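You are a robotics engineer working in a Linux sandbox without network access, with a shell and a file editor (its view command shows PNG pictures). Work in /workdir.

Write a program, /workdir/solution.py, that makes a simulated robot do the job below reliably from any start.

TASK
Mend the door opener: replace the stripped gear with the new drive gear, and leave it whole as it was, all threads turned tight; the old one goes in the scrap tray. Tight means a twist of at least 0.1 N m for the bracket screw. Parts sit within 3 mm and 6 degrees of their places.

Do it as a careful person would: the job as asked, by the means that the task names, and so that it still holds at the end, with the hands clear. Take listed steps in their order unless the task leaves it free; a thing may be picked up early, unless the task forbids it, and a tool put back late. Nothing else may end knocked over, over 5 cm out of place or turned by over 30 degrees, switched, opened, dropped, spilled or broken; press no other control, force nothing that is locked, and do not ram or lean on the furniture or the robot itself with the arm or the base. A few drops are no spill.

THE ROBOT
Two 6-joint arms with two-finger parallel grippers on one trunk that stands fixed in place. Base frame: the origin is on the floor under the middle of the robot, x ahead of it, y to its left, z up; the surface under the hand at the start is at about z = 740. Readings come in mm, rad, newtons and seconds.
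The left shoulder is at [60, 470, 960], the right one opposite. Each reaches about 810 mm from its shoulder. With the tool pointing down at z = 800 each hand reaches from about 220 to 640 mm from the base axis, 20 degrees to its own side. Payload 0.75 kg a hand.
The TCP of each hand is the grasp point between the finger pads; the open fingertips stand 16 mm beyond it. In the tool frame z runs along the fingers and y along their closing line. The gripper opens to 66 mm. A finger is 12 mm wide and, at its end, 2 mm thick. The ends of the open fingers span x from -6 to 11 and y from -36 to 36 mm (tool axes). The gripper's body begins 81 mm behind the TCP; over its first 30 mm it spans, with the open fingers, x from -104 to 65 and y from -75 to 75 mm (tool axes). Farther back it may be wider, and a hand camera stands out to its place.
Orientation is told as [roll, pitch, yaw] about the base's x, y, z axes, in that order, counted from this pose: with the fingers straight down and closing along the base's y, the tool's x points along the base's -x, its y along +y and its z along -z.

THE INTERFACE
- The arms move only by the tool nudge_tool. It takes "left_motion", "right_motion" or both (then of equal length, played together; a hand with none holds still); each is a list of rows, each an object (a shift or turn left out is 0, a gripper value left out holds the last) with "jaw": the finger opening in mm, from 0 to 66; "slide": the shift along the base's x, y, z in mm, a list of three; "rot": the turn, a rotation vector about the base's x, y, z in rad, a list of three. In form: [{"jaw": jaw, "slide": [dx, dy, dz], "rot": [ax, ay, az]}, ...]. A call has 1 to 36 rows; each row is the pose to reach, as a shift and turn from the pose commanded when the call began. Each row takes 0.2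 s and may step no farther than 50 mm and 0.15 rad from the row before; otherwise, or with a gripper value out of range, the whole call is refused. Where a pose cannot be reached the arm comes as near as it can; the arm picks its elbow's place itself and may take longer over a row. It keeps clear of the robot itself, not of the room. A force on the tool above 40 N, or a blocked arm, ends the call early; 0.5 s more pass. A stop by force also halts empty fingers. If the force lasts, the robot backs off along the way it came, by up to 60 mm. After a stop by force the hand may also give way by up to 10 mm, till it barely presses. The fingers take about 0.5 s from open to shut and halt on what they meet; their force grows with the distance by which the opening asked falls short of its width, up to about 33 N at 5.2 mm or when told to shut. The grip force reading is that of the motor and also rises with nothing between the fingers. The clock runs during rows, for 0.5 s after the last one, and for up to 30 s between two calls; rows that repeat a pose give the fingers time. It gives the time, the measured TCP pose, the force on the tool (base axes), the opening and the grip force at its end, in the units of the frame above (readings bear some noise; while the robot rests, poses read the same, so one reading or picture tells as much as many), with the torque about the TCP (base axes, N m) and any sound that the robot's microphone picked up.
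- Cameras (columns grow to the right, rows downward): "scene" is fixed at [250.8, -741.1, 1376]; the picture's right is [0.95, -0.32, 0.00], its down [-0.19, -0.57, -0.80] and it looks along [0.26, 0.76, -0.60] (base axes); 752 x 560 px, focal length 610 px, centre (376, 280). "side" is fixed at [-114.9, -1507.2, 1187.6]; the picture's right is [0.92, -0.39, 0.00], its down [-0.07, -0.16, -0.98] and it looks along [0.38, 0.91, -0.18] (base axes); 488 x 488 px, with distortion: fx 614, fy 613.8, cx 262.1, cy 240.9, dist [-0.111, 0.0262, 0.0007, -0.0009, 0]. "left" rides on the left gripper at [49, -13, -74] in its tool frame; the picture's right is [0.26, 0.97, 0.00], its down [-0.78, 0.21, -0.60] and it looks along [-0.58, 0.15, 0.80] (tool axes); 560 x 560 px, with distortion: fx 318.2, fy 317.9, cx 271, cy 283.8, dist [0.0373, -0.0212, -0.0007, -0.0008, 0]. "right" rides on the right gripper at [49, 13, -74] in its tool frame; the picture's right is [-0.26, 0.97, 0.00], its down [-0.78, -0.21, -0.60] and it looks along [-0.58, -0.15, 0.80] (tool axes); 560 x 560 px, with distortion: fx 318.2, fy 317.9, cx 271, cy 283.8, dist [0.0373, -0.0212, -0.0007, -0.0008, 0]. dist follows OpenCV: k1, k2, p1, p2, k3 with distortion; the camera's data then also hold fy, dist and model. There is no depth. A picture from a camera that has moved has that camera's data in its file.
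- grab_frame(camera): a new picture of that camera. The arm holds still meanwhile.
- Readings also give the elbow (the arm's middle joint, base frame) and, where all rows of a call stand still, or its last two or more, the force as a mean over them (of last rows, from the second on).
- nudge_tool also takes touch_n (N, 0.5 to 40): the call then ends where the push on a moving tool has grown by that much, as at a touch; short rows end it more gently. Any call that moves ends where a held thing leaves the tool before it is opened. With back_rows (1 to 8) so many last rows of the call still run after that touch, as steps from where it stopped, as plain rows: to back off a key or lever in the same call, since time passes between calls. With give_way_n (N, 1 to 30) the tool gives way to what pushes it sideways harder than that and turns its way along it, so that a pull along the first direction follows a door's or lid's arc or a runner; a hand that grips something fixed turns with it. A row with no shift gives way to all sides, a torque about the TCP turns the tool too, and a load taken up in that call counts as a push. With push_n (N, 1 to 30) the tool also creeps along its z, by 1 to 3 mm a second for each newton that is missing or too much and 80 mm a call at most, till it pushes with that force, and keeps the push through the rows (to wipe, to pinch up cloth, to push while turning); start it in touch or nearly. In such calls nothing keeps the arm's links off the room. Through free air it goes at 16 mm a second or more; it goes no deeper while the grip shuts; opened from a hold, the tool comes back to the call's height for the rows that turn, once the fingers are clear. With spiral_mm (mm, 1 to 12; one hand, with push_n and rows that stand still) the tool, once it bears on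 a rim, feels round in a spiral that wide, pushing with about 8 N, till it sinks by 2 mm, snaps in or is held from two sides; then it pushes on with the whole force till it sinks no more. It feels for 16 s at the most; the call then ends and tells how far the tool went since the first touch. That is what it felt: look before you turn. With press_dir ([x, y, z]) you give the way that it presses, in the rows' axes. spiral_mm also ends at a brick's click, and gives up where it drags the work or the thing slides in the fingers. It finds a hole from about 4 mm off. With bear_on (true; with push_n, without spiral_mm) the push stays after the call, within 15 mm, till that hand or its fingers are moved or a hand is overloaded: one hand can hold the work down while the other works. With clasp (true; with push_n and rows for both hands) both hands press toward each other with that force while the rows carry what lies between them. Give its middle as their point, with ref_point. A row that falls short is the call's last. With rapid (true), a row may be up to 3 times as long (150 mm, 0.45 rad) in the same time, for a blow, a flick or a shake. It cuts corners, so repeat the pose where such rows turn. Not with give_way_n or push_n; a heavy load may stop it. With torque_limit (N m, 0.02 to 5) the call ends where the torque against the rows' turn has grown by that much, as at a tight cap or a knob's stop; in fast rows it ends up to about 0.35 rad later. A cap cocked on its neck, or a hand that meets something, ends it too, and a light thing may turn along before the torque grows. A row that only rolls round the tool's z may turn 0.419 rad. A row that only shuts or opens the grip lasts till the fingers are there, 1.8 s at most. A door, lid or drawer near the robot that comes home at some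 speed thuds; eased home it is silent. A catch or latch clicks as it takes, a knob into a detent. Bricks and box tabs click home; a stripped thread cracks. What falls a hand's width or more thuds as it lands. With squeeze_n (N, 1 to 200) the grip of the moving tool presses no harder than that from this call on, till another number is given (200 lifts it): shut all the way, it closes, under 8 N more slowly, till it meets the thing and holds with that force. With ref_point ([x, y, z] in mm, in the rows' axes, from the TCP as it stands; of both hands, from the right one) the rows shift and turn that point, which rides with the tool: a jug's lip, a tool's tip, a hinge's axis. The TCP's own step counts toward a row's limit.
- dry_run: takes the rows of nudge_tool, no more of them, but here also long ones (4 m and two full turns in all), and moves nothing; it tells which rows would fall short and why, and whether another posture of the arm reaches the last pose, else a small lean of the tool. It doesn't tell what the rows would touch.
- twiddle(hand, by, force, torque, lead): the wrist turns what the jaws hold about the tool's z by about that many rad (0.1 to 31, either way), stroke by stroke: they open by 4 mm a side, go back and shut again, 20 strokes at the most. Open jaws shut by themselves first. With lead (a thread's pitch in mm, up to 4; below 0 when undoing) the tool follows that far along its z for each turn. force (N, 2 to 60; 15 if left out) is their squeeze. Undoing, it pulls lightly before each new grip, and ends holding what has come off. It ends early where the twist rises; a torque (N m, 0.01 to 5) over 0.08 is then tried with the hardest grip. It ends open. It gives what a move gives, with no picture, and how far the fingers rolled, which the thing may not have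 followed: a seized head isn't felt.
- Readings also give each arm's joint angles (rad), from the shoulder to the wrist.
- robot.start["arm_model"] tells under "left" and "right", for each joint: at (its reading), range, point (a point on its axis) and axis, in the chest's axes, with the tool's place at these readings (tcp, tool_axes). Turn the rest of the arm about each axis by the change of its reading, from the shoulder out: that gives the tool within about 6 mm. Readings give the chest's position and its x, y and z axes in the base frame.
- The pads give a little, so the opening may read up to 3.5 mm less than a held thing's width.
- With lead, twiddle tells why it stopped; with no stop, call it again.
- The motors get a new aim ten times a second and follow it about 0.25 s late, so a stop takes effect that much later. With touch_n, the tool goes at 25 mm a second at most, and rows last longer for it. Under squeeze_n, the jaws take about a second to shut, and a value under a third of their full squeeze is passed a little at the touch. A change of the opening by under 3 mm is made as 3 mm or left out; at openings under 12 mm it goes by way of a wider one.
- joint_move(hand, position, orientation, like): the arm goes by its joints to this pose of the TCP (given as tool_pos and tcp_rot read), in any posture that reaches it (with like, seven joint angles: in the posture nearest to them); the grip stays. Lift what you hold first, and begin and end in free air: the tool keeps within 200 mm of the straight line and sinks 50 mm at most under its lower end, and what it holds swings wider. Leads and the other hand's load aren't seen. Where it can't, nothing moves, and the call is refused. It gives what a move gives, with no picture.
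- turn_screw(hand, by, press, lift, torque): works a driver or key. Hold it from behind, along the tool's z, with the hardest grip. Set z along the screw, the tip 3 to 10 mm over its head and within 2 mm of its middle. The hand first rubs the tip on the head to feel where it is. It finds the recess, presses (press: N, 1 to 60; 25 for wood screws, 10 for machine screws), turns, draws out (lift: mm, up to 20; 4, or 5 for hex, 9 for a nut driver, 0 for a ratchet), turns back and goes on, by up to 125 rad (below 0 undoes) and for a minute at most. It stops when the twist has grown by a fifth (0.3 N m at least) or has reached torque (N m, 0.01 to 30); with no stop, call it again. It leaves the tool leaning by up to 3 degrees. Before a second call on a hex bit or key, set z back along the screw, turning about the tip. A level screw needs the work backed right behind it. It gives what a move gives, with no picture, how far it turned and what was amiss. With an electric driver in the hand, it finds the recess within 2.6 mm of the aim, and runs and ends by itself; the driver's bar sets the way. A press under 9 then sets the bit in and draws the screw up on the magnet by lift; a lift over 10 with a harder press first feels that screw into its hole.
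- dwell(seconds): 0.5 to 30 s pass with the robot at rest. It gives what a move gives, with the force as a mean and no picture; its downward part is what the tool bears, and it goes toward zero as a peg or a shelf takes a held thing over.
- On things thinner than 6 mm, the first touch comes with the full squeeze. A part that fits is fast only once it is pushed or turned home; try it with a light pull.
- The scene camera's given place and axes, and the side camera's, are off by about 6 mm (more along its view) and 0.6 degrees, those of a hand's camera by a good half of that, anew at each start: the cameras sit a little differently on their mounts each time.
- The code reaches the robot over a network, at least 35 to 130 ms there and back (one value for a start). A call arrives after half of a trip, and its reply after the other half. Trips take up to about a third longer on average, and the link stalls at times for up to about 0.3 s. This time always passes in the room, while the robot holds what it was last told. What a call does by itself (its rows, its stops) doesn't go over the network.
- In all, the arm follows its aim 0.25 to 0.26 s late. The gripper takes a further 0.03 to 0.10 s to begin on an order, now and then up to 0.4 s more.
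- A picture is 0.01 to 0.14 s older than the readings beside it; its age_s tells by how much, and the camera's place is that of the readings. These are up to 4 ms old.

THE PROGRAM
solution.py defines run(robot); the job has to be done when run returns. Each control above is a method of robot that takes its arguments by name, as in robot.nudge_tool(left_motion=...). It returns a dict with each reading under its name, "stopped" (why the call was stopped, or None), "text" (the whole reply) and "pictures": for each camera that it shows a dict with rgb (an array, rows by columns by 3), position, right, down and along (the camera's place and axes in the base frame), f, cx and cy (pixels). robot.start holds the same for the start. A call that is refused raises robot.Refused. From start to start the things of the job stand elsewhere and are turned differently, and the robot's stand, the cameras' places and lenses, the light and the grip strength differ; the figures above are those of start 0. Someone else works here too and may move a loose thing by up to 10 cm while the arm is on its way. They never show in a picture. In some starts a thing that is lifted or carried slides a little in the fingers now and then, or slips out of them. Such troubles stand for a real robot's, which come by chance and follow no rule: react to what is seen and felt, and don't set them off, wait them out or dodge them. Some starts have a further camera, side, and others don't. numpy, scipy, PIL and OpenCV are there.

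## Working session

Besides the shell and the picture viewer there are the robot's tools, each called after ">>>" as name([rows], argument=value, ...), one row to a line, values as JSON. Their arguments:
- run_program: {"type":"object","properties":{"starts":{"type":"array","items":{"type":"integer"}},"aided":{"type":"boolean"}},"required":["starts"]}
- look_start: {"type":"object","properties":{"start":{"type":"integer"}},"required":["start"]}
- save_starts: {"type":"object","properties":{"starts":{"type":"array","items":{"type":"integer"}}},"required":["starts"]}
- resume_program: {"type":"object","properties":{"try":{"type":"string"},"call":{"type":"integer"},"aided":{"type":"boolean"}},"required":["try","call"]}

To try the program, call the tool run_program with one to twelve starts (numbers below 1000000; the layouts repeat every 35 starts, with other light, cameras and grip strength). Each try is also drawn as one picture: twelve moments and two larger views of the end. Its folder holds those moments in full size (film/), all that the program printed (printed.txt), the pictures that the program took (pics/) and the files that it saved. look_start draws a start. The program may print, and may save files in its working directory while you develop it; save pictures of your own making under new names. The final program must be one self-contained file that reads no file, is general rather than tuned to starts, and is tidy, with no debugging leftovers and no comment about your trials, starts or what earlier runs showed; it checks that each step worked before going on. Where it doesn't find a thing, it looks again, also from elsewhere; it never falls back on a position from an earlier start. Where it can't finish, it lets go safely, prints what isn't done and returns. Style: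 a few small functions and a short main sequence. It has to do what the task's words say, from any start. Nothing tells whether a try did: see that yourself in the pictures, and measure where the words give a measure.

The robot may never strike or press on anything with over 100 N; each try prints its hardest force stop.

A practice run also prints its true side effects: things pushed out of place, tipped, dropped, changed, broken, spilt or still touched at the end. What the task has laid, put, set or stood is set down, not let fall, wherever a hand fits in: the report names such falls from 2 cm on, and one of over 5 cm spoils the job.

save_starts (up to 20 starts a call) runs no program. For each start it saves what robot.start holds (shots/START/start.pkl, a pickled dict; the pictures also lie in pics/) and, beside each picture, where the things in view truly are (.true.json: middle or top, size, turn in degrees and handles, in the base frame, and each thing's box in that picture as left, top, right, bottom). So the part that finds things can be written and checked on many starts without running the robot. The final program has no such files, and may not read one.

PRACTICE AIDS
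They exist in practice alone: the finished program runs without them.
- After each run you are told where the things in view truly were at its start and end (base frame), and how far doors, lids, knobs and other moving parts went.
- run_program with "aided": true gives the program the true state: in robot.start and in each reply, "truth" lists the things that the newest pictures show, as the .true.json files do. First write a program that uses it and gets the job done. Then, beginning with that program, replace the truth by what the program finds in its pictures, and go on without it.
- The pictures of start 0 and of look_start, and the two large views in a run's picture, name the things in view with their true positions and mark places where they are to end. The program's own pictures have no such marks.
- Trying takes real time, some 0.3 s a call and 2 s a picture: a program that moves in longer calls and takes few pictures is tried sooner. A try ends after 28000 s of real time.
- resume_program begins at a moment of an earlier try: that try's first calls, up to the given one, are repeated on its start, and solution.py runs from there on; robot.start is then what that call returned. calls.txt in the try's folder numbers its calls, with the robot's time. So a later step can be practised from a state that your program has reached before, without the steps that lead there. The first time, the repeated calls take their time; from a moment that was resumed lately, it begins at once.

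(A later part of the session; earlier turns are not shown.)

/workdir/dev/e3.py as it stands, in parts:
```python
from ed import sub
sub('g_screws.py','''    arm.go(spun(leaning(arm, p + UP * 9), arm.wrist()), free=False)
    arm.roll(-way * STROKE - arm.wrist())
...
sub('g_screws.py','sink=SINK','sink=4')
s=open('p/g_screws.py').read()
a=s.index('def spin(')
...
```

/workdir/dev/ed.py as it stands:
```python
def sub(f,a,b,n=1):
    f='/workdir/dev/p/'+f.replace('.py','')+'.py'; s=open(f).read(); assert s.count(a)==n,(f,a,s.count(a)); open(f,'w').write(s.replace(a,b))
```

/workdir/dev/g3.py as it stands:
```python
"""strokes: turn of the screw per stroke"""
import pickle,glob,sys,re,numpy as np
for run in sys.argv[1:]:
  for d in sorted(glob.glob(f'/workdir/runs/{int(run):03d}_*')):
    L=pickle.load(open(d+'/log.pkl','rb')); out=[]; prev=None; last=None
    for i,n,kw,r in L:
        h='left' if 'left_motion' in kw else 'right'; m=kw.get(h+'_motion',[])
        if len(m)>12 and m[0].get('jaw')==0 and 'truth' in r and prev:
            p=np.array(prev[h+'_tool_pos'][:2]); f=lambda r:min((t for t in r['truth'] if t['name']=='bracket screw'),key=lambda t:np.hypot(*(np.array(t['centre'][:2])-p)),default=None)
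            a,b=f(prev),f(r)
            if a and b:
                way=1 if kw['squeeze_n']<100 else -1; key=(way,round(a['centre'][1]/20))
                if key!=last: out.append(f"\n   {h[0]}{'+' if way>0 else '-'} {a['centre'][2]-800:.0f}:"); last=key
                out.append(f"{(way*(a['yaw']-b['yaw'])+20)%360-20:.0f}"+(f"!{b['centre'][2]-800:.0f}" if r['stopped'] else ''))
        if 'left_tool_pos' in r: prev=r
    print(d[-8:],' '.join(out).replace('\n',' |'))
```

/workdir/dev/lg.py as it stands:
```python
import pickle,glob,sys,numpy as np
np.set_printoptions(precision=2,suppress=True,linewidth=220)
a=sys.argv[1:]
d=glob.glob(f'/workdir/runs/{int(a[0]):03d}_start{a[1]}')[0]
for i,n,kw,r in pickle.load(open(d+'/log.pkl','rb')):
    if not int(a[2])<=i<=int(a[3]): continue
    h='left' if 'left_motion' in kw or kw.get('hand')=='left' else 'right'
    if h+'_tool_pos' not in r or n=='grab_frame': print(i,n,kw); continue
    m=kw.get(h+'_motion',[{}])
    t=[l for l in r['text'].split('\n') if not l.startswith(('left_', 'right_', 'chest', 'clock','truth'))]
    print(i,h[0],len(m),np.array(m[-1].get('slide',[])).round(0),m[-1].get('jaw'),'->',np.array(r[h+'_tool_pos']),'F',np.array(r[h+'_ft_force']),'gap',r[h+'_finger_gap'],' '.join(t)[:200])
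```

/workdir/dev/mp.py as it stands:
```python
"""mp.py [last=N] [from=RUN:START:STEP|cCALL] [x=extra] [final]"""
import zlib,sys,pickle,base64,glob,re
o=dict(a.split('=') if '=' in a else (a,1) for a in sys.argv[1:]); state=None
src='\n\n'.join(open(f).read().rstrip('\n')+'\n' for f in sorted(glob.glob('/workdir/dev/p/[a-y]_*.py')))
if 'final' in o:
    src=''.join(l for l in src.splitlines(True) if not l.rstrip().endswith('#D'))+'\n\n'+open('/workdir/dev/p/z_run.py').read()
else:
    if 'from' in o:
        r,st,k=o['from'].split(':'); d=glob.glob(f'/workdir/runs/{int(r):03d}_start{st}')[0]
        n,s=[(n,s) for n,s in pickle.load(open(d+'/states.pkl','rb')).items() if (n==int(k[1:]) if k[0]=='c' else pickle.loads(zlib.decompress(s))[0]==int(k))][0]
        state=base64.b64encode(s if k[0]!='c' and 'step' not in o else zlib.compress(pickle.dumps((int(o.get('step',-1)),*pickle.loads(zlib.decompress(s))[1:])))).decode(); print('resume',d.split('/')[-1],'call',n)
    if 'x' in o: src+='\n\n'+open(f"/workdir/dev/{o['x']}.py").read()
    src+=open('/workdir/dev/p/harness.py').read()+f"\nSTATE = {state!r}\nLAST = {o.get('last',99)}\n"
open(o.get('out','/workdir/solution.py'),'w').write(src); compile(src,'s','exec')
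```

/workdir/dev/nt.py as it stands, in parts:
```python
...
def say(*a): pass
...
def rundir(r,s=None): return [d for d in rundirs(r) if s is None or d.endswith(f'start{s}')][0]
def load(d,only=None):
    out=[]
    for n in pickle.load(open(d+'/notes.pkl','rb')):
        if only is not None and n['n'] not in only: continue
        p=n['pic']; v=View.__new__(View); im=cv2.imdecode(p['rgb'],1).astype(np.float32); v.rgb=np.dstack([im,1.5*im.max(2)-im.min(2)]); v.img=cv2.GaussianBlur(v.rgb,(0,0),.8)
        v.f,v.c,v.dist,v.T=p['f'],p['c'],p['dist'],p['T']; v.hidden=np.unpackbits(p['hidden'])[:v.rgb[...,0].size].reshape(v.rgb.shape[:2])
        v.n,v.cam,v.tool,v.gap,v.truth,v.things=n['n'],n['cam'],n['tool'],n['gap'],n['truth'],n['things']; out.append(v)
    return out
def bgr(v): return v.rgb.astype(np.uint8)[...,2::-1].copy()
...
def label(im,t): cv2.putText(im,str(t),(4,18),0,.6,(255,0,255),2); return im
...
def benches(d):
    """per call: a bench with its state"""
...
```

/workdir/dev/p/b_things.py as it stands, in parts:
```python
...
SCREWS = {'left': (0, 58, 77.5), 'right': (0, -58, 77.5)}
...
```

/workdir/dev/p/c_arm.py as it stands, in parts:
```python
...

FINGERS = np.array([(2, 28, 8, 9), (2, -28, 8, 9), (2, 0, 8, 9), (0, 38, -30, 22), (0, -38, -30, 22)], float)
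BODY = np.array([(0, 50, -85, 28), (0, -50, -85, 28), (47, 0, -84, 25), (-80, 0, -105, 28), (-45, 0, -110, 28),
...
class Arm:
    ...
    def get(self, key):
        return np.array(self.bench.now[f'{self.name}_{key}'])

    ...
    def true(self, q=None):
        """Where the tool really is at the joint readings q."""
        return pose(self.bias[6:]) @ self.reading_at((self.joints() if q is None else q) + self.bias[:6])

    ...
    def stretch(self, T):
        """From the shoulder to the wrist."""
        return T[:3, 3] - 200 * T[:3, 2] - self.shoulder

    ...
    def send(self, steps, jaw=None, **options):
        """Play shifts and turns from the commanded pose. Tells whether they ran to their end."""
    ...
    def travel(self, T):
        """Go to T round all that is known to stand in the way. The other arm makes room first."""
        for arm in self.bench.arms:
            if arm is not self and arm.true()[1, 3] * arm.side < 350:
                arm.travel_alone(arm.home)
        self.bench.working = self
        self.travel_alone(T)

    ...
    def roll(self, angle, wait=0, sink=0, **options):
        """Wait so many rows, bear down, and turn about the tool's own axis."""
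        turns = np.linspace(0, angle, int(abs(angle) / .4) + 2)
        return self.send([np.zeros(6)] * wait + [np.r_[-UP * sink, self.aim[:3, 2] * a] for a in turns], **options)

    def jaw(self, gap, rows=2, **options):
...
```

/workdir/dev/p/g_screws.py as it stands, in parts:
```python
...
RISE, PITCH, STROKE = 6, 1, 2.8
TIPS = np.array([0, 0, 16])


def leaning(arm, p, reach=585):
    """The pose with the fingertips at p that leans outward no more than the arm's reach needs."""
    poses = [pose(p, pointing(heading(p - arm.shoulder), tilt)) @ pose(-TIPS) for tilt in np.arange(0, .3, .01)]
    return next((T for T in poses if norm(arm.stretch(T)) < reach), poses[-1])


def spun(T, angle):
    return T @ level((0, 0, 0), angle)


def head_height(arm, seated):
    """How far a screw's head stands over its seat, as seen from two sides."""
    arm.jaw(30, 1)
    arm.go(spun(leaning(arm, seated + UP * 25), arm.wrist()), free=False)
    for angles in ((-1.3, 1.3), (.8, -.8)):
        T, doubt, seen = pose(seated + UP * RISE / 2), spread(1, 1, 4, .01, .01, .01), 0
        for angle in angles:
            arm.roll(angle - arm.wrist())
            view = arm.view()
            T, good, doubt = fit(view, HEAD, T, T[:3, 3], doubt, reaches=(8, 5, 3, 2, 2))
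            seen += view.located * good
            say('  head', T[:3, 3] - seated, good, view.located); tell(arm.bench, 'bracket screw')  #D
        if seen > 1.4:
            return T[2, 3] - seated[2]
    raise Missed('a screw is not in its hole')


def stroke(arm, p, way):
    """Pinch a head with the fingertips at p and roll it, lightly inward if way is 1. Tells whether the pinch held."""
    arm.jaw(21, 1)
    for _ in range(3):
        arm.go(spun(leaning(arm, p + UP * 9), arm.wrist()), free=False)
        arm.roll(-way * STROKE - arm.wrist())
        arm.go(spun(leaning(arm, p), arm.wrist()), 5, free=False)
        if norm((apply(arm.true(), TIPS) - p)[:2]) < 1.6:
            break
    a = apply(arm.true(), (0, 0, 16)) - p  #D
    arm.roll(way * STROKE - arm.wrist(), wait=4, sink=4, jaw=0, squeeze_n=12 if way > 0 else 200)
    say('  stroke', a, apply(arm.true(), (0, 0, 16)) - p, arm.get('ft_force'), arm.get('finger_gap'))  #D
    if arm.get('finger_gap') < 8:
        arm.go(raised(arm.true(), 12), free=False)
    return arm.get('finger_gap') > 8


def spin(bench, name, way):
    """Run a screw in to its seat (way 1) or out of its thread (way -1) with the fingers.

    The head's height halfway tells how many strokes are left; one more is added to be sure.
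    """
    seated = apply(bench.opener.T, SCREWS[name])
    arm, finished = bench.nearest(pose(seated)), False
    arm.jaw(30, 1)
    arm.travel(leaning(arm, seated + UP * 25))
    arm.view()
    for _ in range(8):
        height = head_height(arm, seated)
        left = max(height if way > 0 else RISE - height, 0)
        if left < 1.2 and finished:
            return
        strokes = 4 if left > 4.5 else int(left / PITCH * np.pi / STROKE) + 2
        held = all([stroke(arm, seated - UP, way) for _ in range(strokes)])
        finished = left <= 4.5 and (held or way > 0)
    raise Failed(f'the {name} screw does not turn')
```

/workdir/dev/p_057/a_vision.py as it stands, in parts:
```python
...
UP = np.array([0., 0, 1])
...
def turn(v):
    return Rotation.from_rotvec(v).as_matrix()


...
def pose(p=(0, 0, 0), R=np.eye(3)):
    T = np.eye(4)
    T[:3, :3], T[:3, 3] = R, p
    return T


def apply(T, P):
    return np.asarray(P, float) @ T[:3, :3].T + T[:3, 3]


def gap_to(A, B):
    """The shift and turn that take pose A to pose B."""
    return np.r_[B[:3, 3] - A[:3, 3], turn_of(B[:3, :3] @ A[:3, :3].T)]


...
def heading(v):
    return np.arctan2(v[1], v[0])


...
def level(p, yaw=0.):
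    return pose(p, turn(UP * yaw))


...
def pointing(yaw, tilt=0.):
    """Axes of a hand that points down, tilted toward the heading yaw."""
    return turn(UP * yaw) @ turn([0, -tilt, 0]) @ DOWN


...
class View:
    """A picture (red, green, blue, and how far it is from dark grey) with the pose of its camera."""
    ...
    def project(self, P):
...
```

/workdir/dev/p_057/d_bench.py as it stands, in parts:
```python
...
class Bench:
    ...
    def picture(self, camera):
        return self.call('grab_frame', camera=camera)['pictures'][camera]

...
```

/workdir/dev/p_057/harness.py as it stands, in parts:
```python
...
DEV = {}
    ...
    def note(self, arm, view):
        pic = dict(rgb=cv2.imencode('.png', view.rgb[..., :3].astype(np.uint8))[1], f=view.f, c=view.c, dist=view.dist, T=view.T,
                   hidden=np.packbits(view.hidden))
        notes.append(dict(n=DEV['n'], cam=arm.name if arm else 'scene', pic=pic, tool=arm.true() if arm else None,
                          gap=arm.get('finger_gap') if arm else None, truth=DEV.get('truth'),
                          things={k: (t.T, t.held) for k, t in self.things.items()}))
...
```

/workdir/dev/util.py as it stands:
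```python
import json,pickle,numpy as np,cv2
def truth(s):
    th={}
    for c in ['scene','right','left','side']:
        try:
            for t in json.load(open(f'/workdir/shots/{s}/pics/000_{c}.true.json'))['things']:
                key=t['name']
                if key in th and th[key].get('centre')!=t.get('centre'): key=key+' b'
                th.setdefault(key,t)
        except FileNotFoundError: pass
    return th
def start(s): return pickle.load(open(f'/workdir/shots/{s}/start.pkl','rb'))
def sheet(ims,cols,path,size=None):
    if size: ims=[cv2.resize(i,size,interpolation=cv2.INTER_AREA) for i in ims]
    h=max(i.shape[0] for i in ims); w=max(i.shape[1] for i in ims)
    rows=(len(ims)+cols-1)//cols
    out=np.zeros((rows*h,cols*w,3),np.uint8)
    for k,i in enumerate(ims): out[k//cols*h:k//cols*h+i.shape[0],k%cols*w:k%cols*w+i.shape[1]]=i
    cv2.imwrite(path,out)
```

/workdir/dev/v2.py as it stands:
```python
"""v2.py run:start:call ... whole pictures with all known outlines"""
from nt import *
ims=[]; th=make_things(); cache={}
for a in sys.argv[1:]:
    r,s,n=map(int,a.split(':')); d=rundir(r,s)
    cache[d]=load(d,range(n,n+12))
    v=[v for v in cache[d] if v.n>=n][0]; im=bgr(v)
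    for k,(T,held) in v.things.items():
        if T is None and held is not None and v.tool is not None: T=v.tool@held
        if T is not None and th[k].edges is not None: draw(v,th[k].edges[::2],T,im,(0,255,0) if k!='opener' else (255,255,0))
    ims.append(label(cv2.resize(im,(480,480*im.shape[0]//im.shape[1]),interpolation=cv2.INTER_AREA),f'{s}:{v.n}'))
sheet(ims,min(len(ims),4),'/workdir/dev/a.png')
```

```bash
cd /workdir/dev; python3 - <<'EOF'
from ed import sub
sub('c_arm','''        """Wait so many rows, bear down, and turn about the tool's own axis."""
        turns = np.linspace(0, angle, int(abs(angle) / .4) + 2)
        return self.send([np.zeros(6)] * wait + [np.r_[-UP * sink, self.aim[:3, 2] * a] for a in turns], **options)
''','''        """Wait so many rows, bear down, and turn the hand while the wrist keeps the fingertips in place."""
        steps, wrist = [np.zeros(6)] * wait, apply(self.aim, (0, 0, -200))
        for a in np.linspace(0, angle, int(abs(angle) / .4) + 2):
            T = self.aim @ level((0, 0, 0), a)
            swing = turn(np.cross(apply(T, TIPS) - wrist, apply(self.aim, TIPS) - wrist) / 216 ** 2)
            steps.append(gap_to(self.aim, pose(wrist - UP * sink, swing) @ pose(-wrist) @ T))
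        return self.send(steps, **options)
''')
sub('c_arm','''FINGERS = np.array([(2, 28''','''TIPS = np.array([2.5, 0, 16])
FINGERS = np.array([(2, 28''')
sub('g_screws','''TIPS = np.array([0, 0, 16])
''','')
s=open('p/g_screws.py').read(); a=s.index('def leaning'); b=s.index('def head_height')
s=s[:a]+'''def leaning(arm, p, angle):
    """The pose with the fingertips at p and the wrist at that angle, leaning outward no more than the reach needs."""
    poses = [pose(p, pointing(heading(p - arm.shoulder), tilt)) for tilt in np.arange(0, .3, .01)]
    T = next((T for T in poses if norm(arm.stretch(T @ pose(-UP * TIPS))) < 584), poses[-1])
    return T @ level((0, 0, 0), angle) @ pose(-TIPS)


'''+s[b:]
s=s.replace('spun(leaning(arm, seated + UP * 25), arm.wrist())','leaning(arm, seated + UP * 25, arm.wrist())').replace('spun(leaning(arm, p + UP * 9), arm.wrist())','leaning(arm, p + UP * 9, arm.wrist())').replace('spun(leaning(arm, p), arm.wrist())','leaning(arm, p, arm.wrist())').replace('arm.travel(leaning(arm, seated + UP * 25))','arm.travel(leaning(arm, seated + UP * 25, 0))').replace('apply(arm.true(), (0, 0, 16))','apply(arm.true(), TIPS)')
open('p/g_screws.py','w').write(s)
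EOF
grep -n spun p/*.py; python3 - <<'EOF'
import sys; sys.path.insert(0,'/workdir/dev')
from nt import *
b=next(benches(rundir(59,20)))[1]; a=b.left; print(a.axes.round(2),'\n',(a.points-a.rest[:3,3])@a.rest[:3,:3])
EOF
python3 mp.py from=59:20:10 last=11
```

```text
[[ 0.    0.   -1.  ]
 [ 0.8   0.6   0.  ]
 [ 0.8   0.6   0.  ]
 [-0.6   0.8   0.04]
 [ 0.8   0.6  -0.  ]
 [ 0.01 -0.01  1.  ]] 
 [[ 277.02  362.89  103.59]
 [ 277.58  363.57   55.6 ]
 [ 182.09  238.27 -206.54]
 [  60.62   79.4  -202.  ]
 [  -0.06   -0.08 -199.74]
 [   0.01   -0.06  -95.02]]
resume 059_start20 call 460
```

>>> resume_program(try="059_start20", call=460, aided=true)

```text
start 20: the program ran to its end; ended at 1185 s after 222 calls; force stops 2, the hardest at 43 N; side effects: none; picture: runs/060_start20/film.png
truly, at the start (base frame, mm): new drive gear middle [594.0, 290.0, 755.0], turned 73.0 degrees; bearing bracket middle [450.0, -40.0, 818.0], turned -90.0 degrees; chain sprocket middle [450.0, -40.0, 833.0], turned -90.0 degrees; bracket screw middle [450.0, 18.0, 811.0], turned -90.0 degrees; bracket screw middle [450.0, -98.0, 811.0], turned -90.0 degrees; shaft cap middle [450.0, -40.0, 851.0], turned -90.0 degrees; stripped gear middle [450.0, -40.0, 789.0], turned -90.0 degrees; scrap tray inside top [498.0, -275.0, 744.0], turned -14.0 degrees; cross screwdriver middle [356.0, -325.0, 848.0], turned -99.0 degrees; screw block middle [343.0, -264.0, 775.0], turned -81.0 degrees; scrap tray middle [498.0, -275.0, 754.0], turned -104.0 degrees
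truly, at the end (base frame, mm): new drive gear middle [450.0, -40.0, 789.0], turned 44.0 degrees; bearing bracket middle [450.0, -40.0, 818.0], turned -90.0 degrees; chain sprocket middle [293.0, 3.0, 748.0], turned -80.0 degrees; bracket screw middle [450.0, 18.0, 811.0], turned 95.0 degrees; bracket screw middle [450.0, -98.0, 811.0], turned -85.0 degrees; shaft cap middle [342.0, -35.0, 748.0], turned -82.0 degrees; stripped gear middle [500.0, -271.0, 759.0], turned -155.0 degrees; scrap tray inside top [498.0, -275.0, 744.0], turned -14.0 degrees; cross screwdriver middle [356.0, -325.0, 848.0], turned -99.0 degrees; screw block middle [343.0, -264.0, 775.0], turned -81.0 degrees; scrap tray middle [498.0, -275.0, 754.0], turned -104.0 degrees; leaflet middle [797.0, -26.0, 873.0], turned -88.0 degrees
 682  1184 ## end 11 cpu 2.96
```

```bash
cd /workdir/dev; grep "stroke\|head \|MISS" /workdir/runs/060_*/say.txt | cut -c1-190 | head -24; python3 g3.py 60
```

```text
 468   846   head [0.3  0.19 6.23] 1.00 True
 470   848   head [0.51 0.31 5.71] 1.00 True
 475   860   stroke [ 0.93 -0.06  1.07] [ 1.47 -0.17  2.44] [ 4.2 -4.7  3.4] 10.1
 481   871   stroke [ 0.42 -0.31  1.24] [-8.65 -4.83  0.9 ] [-7.7  9.   0.5] 0.0
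 494   890   stroke [ 1.38 -0.62  0.95] [-7.05 -9.75  1.14] [-7.1  9.2  0.3] 0.0
 506   909   stroke [ 1.91 -1.01  2.45] [-0.23  1.02  0.58] [-10.3  11.8   8.2] 10.1
 510   915   head [0.23 0.33 5.77] 1.00 True
 512   918   head [0.53 0.5  4.97] 1.00 True
 524   936   stroke [1.73 0.07 0.68] [-6.54  8.46  0.28] [-8.3  9.  -0.2] 0.0
 537   955   stroke [ 2.34 -1.4   0.49] [ -7.97 -12.26   0.86] [-2.   2.8 -0.6] 0.0
 550   974   stroke [ 3.08 -1.98  2.93] [ -6.52 -11.44   1.25] [-1.   0.1  1.3] 0.0
 563   994   stroke [ 3.21 -2.47  4.34] [10.78  8.5   0.63] [-7.3  8.2  0.4] 0.0
 568  1000   head [0.17 0.62 6.15] 1.00 True
 570  1002   head [0.39 0.72 5.7 ] 1.00 True
 581  1021   stroke [ 2.86 -2.92  4.99] [-0.11  0.79  0.48] [-3.3  4.5  7.6] 10.1
 590  1037   stroke [ 1.38 -0.67  0.96] [-8.8   5.65  2.15] [-7.7  9.6 -0.6] 0.0
 600  1054   stroke [-0.42 -0.98  0.82] [-4.65 -7.13  0.74] [-7.4  9.  -0.2] 0.0
 612  1076   stroke [ 2.23 -1.71  2.69] [0.03 1.08 0.69] [-6.   6.3  1.4] 9.8
 616  1081   head [-0.11  0.26  3.39] 1.00 True
 618  1083   head [0.15 0.38 2.77] 0.87 True
 626  1098   stroke [ 1.16 -0.    0.82] [-0.01  0.44  0.37] [-2.1  2.1 10.8] 10.1
 637  1118   stroke [ 3.31 -2.14  4.26] [ 2.1  -0.8   2.15] [-6.4  5.8  4.2] 9.6
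 649  1139   stroke [ 2.64 -0.41  1.05] [ 2.79 -1.25  4.46] [-3.6  3.2 -0.1] 0.0
 662  1159   stroke [ 1.46 -0.89  3.72] [-5.05  9.02  0.53] [-5.7  5.4  1.9] 0.0
_start20  |   l+ 17: 302 277!16 286!17 270 76!16 275!16 280!16 208!16 293 -17!15 97!14 307 274 318 268!11 84!11 0!11
```

```bash
cd /workdir/dev; grep -h "STOPPED" /workdir/runs/060_*/say.txt /workdir/runs/059_start20/say.txt | grep -v "left the tool" | cut -c1-260; grep -h "STOPPED" /workdir/runs/060_*/say.txt | awk '{printf "%s ", $7}'; python3 lg.py 60 20 476 482 | cut -c1-200; python3 v2.py 60:20:468 60:20:470
```

```text
 523   936 STOPPED stopped in row 15 (left hand): the force on the tool passed its limit at 43 N (the readings are from after the stop); the commanded pose is now the measured one [457.68  20.74 832.86] 0.0
 661  1158 STOPPED stopped in row 16 (left hand): the force on the tool passed its limit at 40 N (the readings are from after the stop); the commanded pose is now the measured one [458.28  20.95 833.11] 0.0
 710  1222 STOPPED stopped in row 14 (left hand): the arm was blocked (hand on something outside); the commanded pose is now the measured one [453.91   7.66 833.44] 5.5
14 11 15 12 12 17 15 20 20 16 11 476 l 1 [0. 0. 0.] 21 -> [447.5  21.2 833.1] F [-6.8  6.7 -1.1] gap 21.1 left joints allow a turn about the tool's z of: [0.175, -5.76]
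477 l 2 [-4. -0. -1.] None -> [444.3  21.  835.5] F [-7.1  9.  -1.5] gap 21.1 left joints allow a turn about the tool's z of: [0.175, -5.76]
478 l 15 [1. 1. 0.] None -> [447.2  21.8 832. ] F [ 5.4 -7.5 -0.2] gap 21.1 left joints allow a turn about the tool's z of: [5.76, -0.175]
479 l 2 [ 3.  1. -6.] None -> [447.9  21.5 832.1] F [-0.4 -0.5  0.7] gap 21.1 left joints allow a turn about the tool's z of: [5.76, -0.175]
480 l 20 [-1. -1. -4.] 0 -> [442.1  13.6 832.1] F [ 4.6 -6.4  2.1] gap 0.0 left joints allow a turn about the tool's z of: [3.316, -2.618] stopped in row 14 (left hand): the held thing left the tool; 
481 l 1 [] None -> [441.8  13.7 832.3] F [-7.7  9.   0.5] gap 0.0 
482 l 2 [ 1. -1. 22.] None -> [441.5  15.2 837.7] F [ 0.  -0.3 -4.9] gap 0.0 left joints allow a turn about the tool's z of: [3.316, -2.618]
```

View /workdir/dev/a.png

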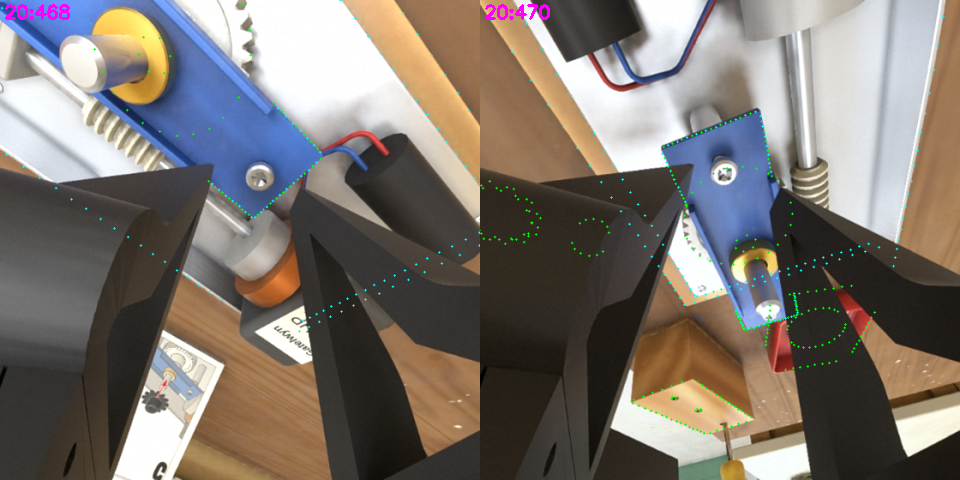

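```bash
cd /workdir/dev; cat > x30.py <<'EOF'
def extra(bench):
    arm = bench.left; p = apply(bench.opener.T, SCREWS['left']) - UP
    def snap(t):
        v = View(bench.picture(arm.name), arm.true() @ arm.mount); bench.note(arm, v)
        say(t, arm.wrist(), (p - apply(arm.true(), TIPS)) @ arm.true()[:3, :3], arm.get('ft_force'), arm.get('finger_gap'), [(t['centre'], t['yaw'], t['tilt']) for t in DEV['truth'] if t['name'] == 'bracket screw' and t['centre'][1] > -40])
    snap('open')
    arm.roll(0, wait=4, sink=4, jaw=0, squeeze_n=12); snap('shut')
    for k in range(10):
        arm.roll(.55); snap('roll')
EOF
python3 mp.py from=60:20:c479 x=x30 last=0; cat > v3.py <<'EOF'
"""v3.py run start from to : crops round the fingertips"""
from nt import *
r,s,a,b=map(int,sys.argv[1:5]); ims=[]
for v in load(rundir(r,s),range(a,b)):
    c=v.project(apply(v.tool,TIPS)); k=2.
    im=cv2.resize(bgr(v),None,fx=k,fy=k,interpolation=cv2.INTER_CUBIC)
    for p in ((0,0,12),(2.5,0,16)): cv2.circle(im,tuple((v.project(apply(v.tool,p))*k).astype(int)),2,(0,255,0),-1)
    ims.append(label(cv2.getRectSubPix(im,(240,240),tuple(map(float,c*k))),v.n))
sheet(ims,min(len(ims),6),'/workdir/dev/a.png')
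EOF
```

```text
resume 060_start20 call 479
```

>>> resume_program(try="060_start20", call=479, aided=true)

```text
start 20: the program ran to its end; ended at 883 s after 23 calls; force stops 0; side effects: opn bridge is still touched; opn screw0 is still touched; picture: runs/061_start20/film.png
truly, at the start (base frame, mm): new drive gear middle [594.0, 290.0, 755.0], turned 73.0 degrees; bearing bracket middle [450.0, -40.0, 818.0], turned -90.0 degrees; chain sprocket middle [450.0, -40.0, 833.0], turned -90.0 degrees; bracket screw middle [450.0, 18.0, 811.0], turned -90.0 degrees; bracket screw middle [450.0, -98.0, 811.0], turned -90.0 degrees; shaft cap middle [450.0, -40.0, 851.0], turned -90.0 degrees; stripped gear middle [450.0, -40.0, 789.0], turned -90.0 degrees; scrap tray inside top [498.0, -275.0, 744.0], turned -14.0 degrees; cross screwdriver middle [356.0, -325.0, 848.0], turned -99.0 degrees; screw block middle [343.0, -264.0, 775.0], turned -81.0 degrees; scrap tray middle [498.0, -275.0, 754.0], turned -104.0 degrees
truly, at the end (base frame, mm): new drive gear middle [450.0, -40.0, 789.0], turned 44.0 degrees; bearing bracket middle [451.0, -40.0, 818.0], turned -89.0 degrees; chain sprocket middle [293.0, 3.0, 748.0], turned -80.0 degrees; bracket screw middle [450.0, 18.0, 815.0], turned -93.0 degrees; shaft cap middle [342.0, -35.0, 748.0], turned -82.0 degrees; stripped gear middle [500.0, -271.0, 759.0], turned -155.0 degrees; scrap tray inside top [498.0, -275.0, 744.0], turned -14.0 degrees; cross screwdriver middle [356.0, -325.0, 848.0], turned -99.0 degrees; screw block middle [343.0, -264.0, 775.0], turned -81.0 degrees; scrap tray middle [498.0, -275.0, 754.0], turned -104.0 degrees; leaflet middle [797.0, -26.0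, 873.0], turned -88.0 degrees
 479   866 ## end 0 cpu 0.35
```

```bash
cd /workdir/dev; cut -c1-150 /workdir/runs/061_*/say.txt; python3 v3.py 61 20 0 9999
```

```text
 479   866 ## end 0 cpu 0.35
 480   866 open -2.81 [-0.71  0.31  1.14] [-0.2 -0.6  1.3] 21.1 [([450.0, 18.0, 816.0], 172.0, 0)]
 482   869 shut -2.82 [-1.59  1.12  0.3 ] [ 3.2 -4.2  8.5] 10.1 [([450.0, 18.0, 816.0], 172.0, 0)]
 484   870 roll -2.28 [-2.11  1.27  0.48] [-3.7  3.6  5.4] 10.1 [([450.0, 18.0, 816.0], 155.0, 0)]
 486   872 roll -1.73 [-2.14  0.89  0.55] [-3.   3.   5.8] 10.1 [([450.0, 18.0, 816.0], 128.0, 0)]
 488   873 roll -1.20 [-2.47  0.53  0.77] [-5.2  4.2 10.3] 10.1 [([450.0, 18.0, 816.0], 101.0, 0)]
 490   874 roll -0.63 [-2.   -0.05  1.41] [-7.9  7.8  5.9] 9.8 [([450.0, 18.0, 816.0], 67.0, 0)]
 492   876 roll -0.07 [-1.72 -0.92  1.03] [-6.4  6.5  6.9] 10.1 [([450.0, 18.0, 816.0], 32.0, 0)]
 494   877 roll 0.47 [-0.61 -1.3   1.1 ] [-8.3  9.2  5.3] 10.1 [([450.0, 18.0, 816.0], 5.0, 0)]
 496   878 roll 1.02 [-0.5  -1.44  1.13] [-3.8  4.6  6.9] 10.1 [([450.0, 18.0, 816.0], -20.0, 0)]
 498   880 roll 1.57 [-0.53 -0.97  0.5 ] [-6.5  7.6  6.9] 10.1 [([450.0, 18.0, 816.0], -46.0, 0)]
 500   881 roll 2.10 [ 0.69 -0.55  0.6 ] [-2.9  4.  10.4] 9.8 [([450.0, 18.0, 816.0], -60.0, 0)]
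 502   883 roll 2.67 [0.63 0.46 0.53] [-4.5  4.2  7.2] 9.8 [([450.0, 18.0, 815.0], -93.0, 0)]
```

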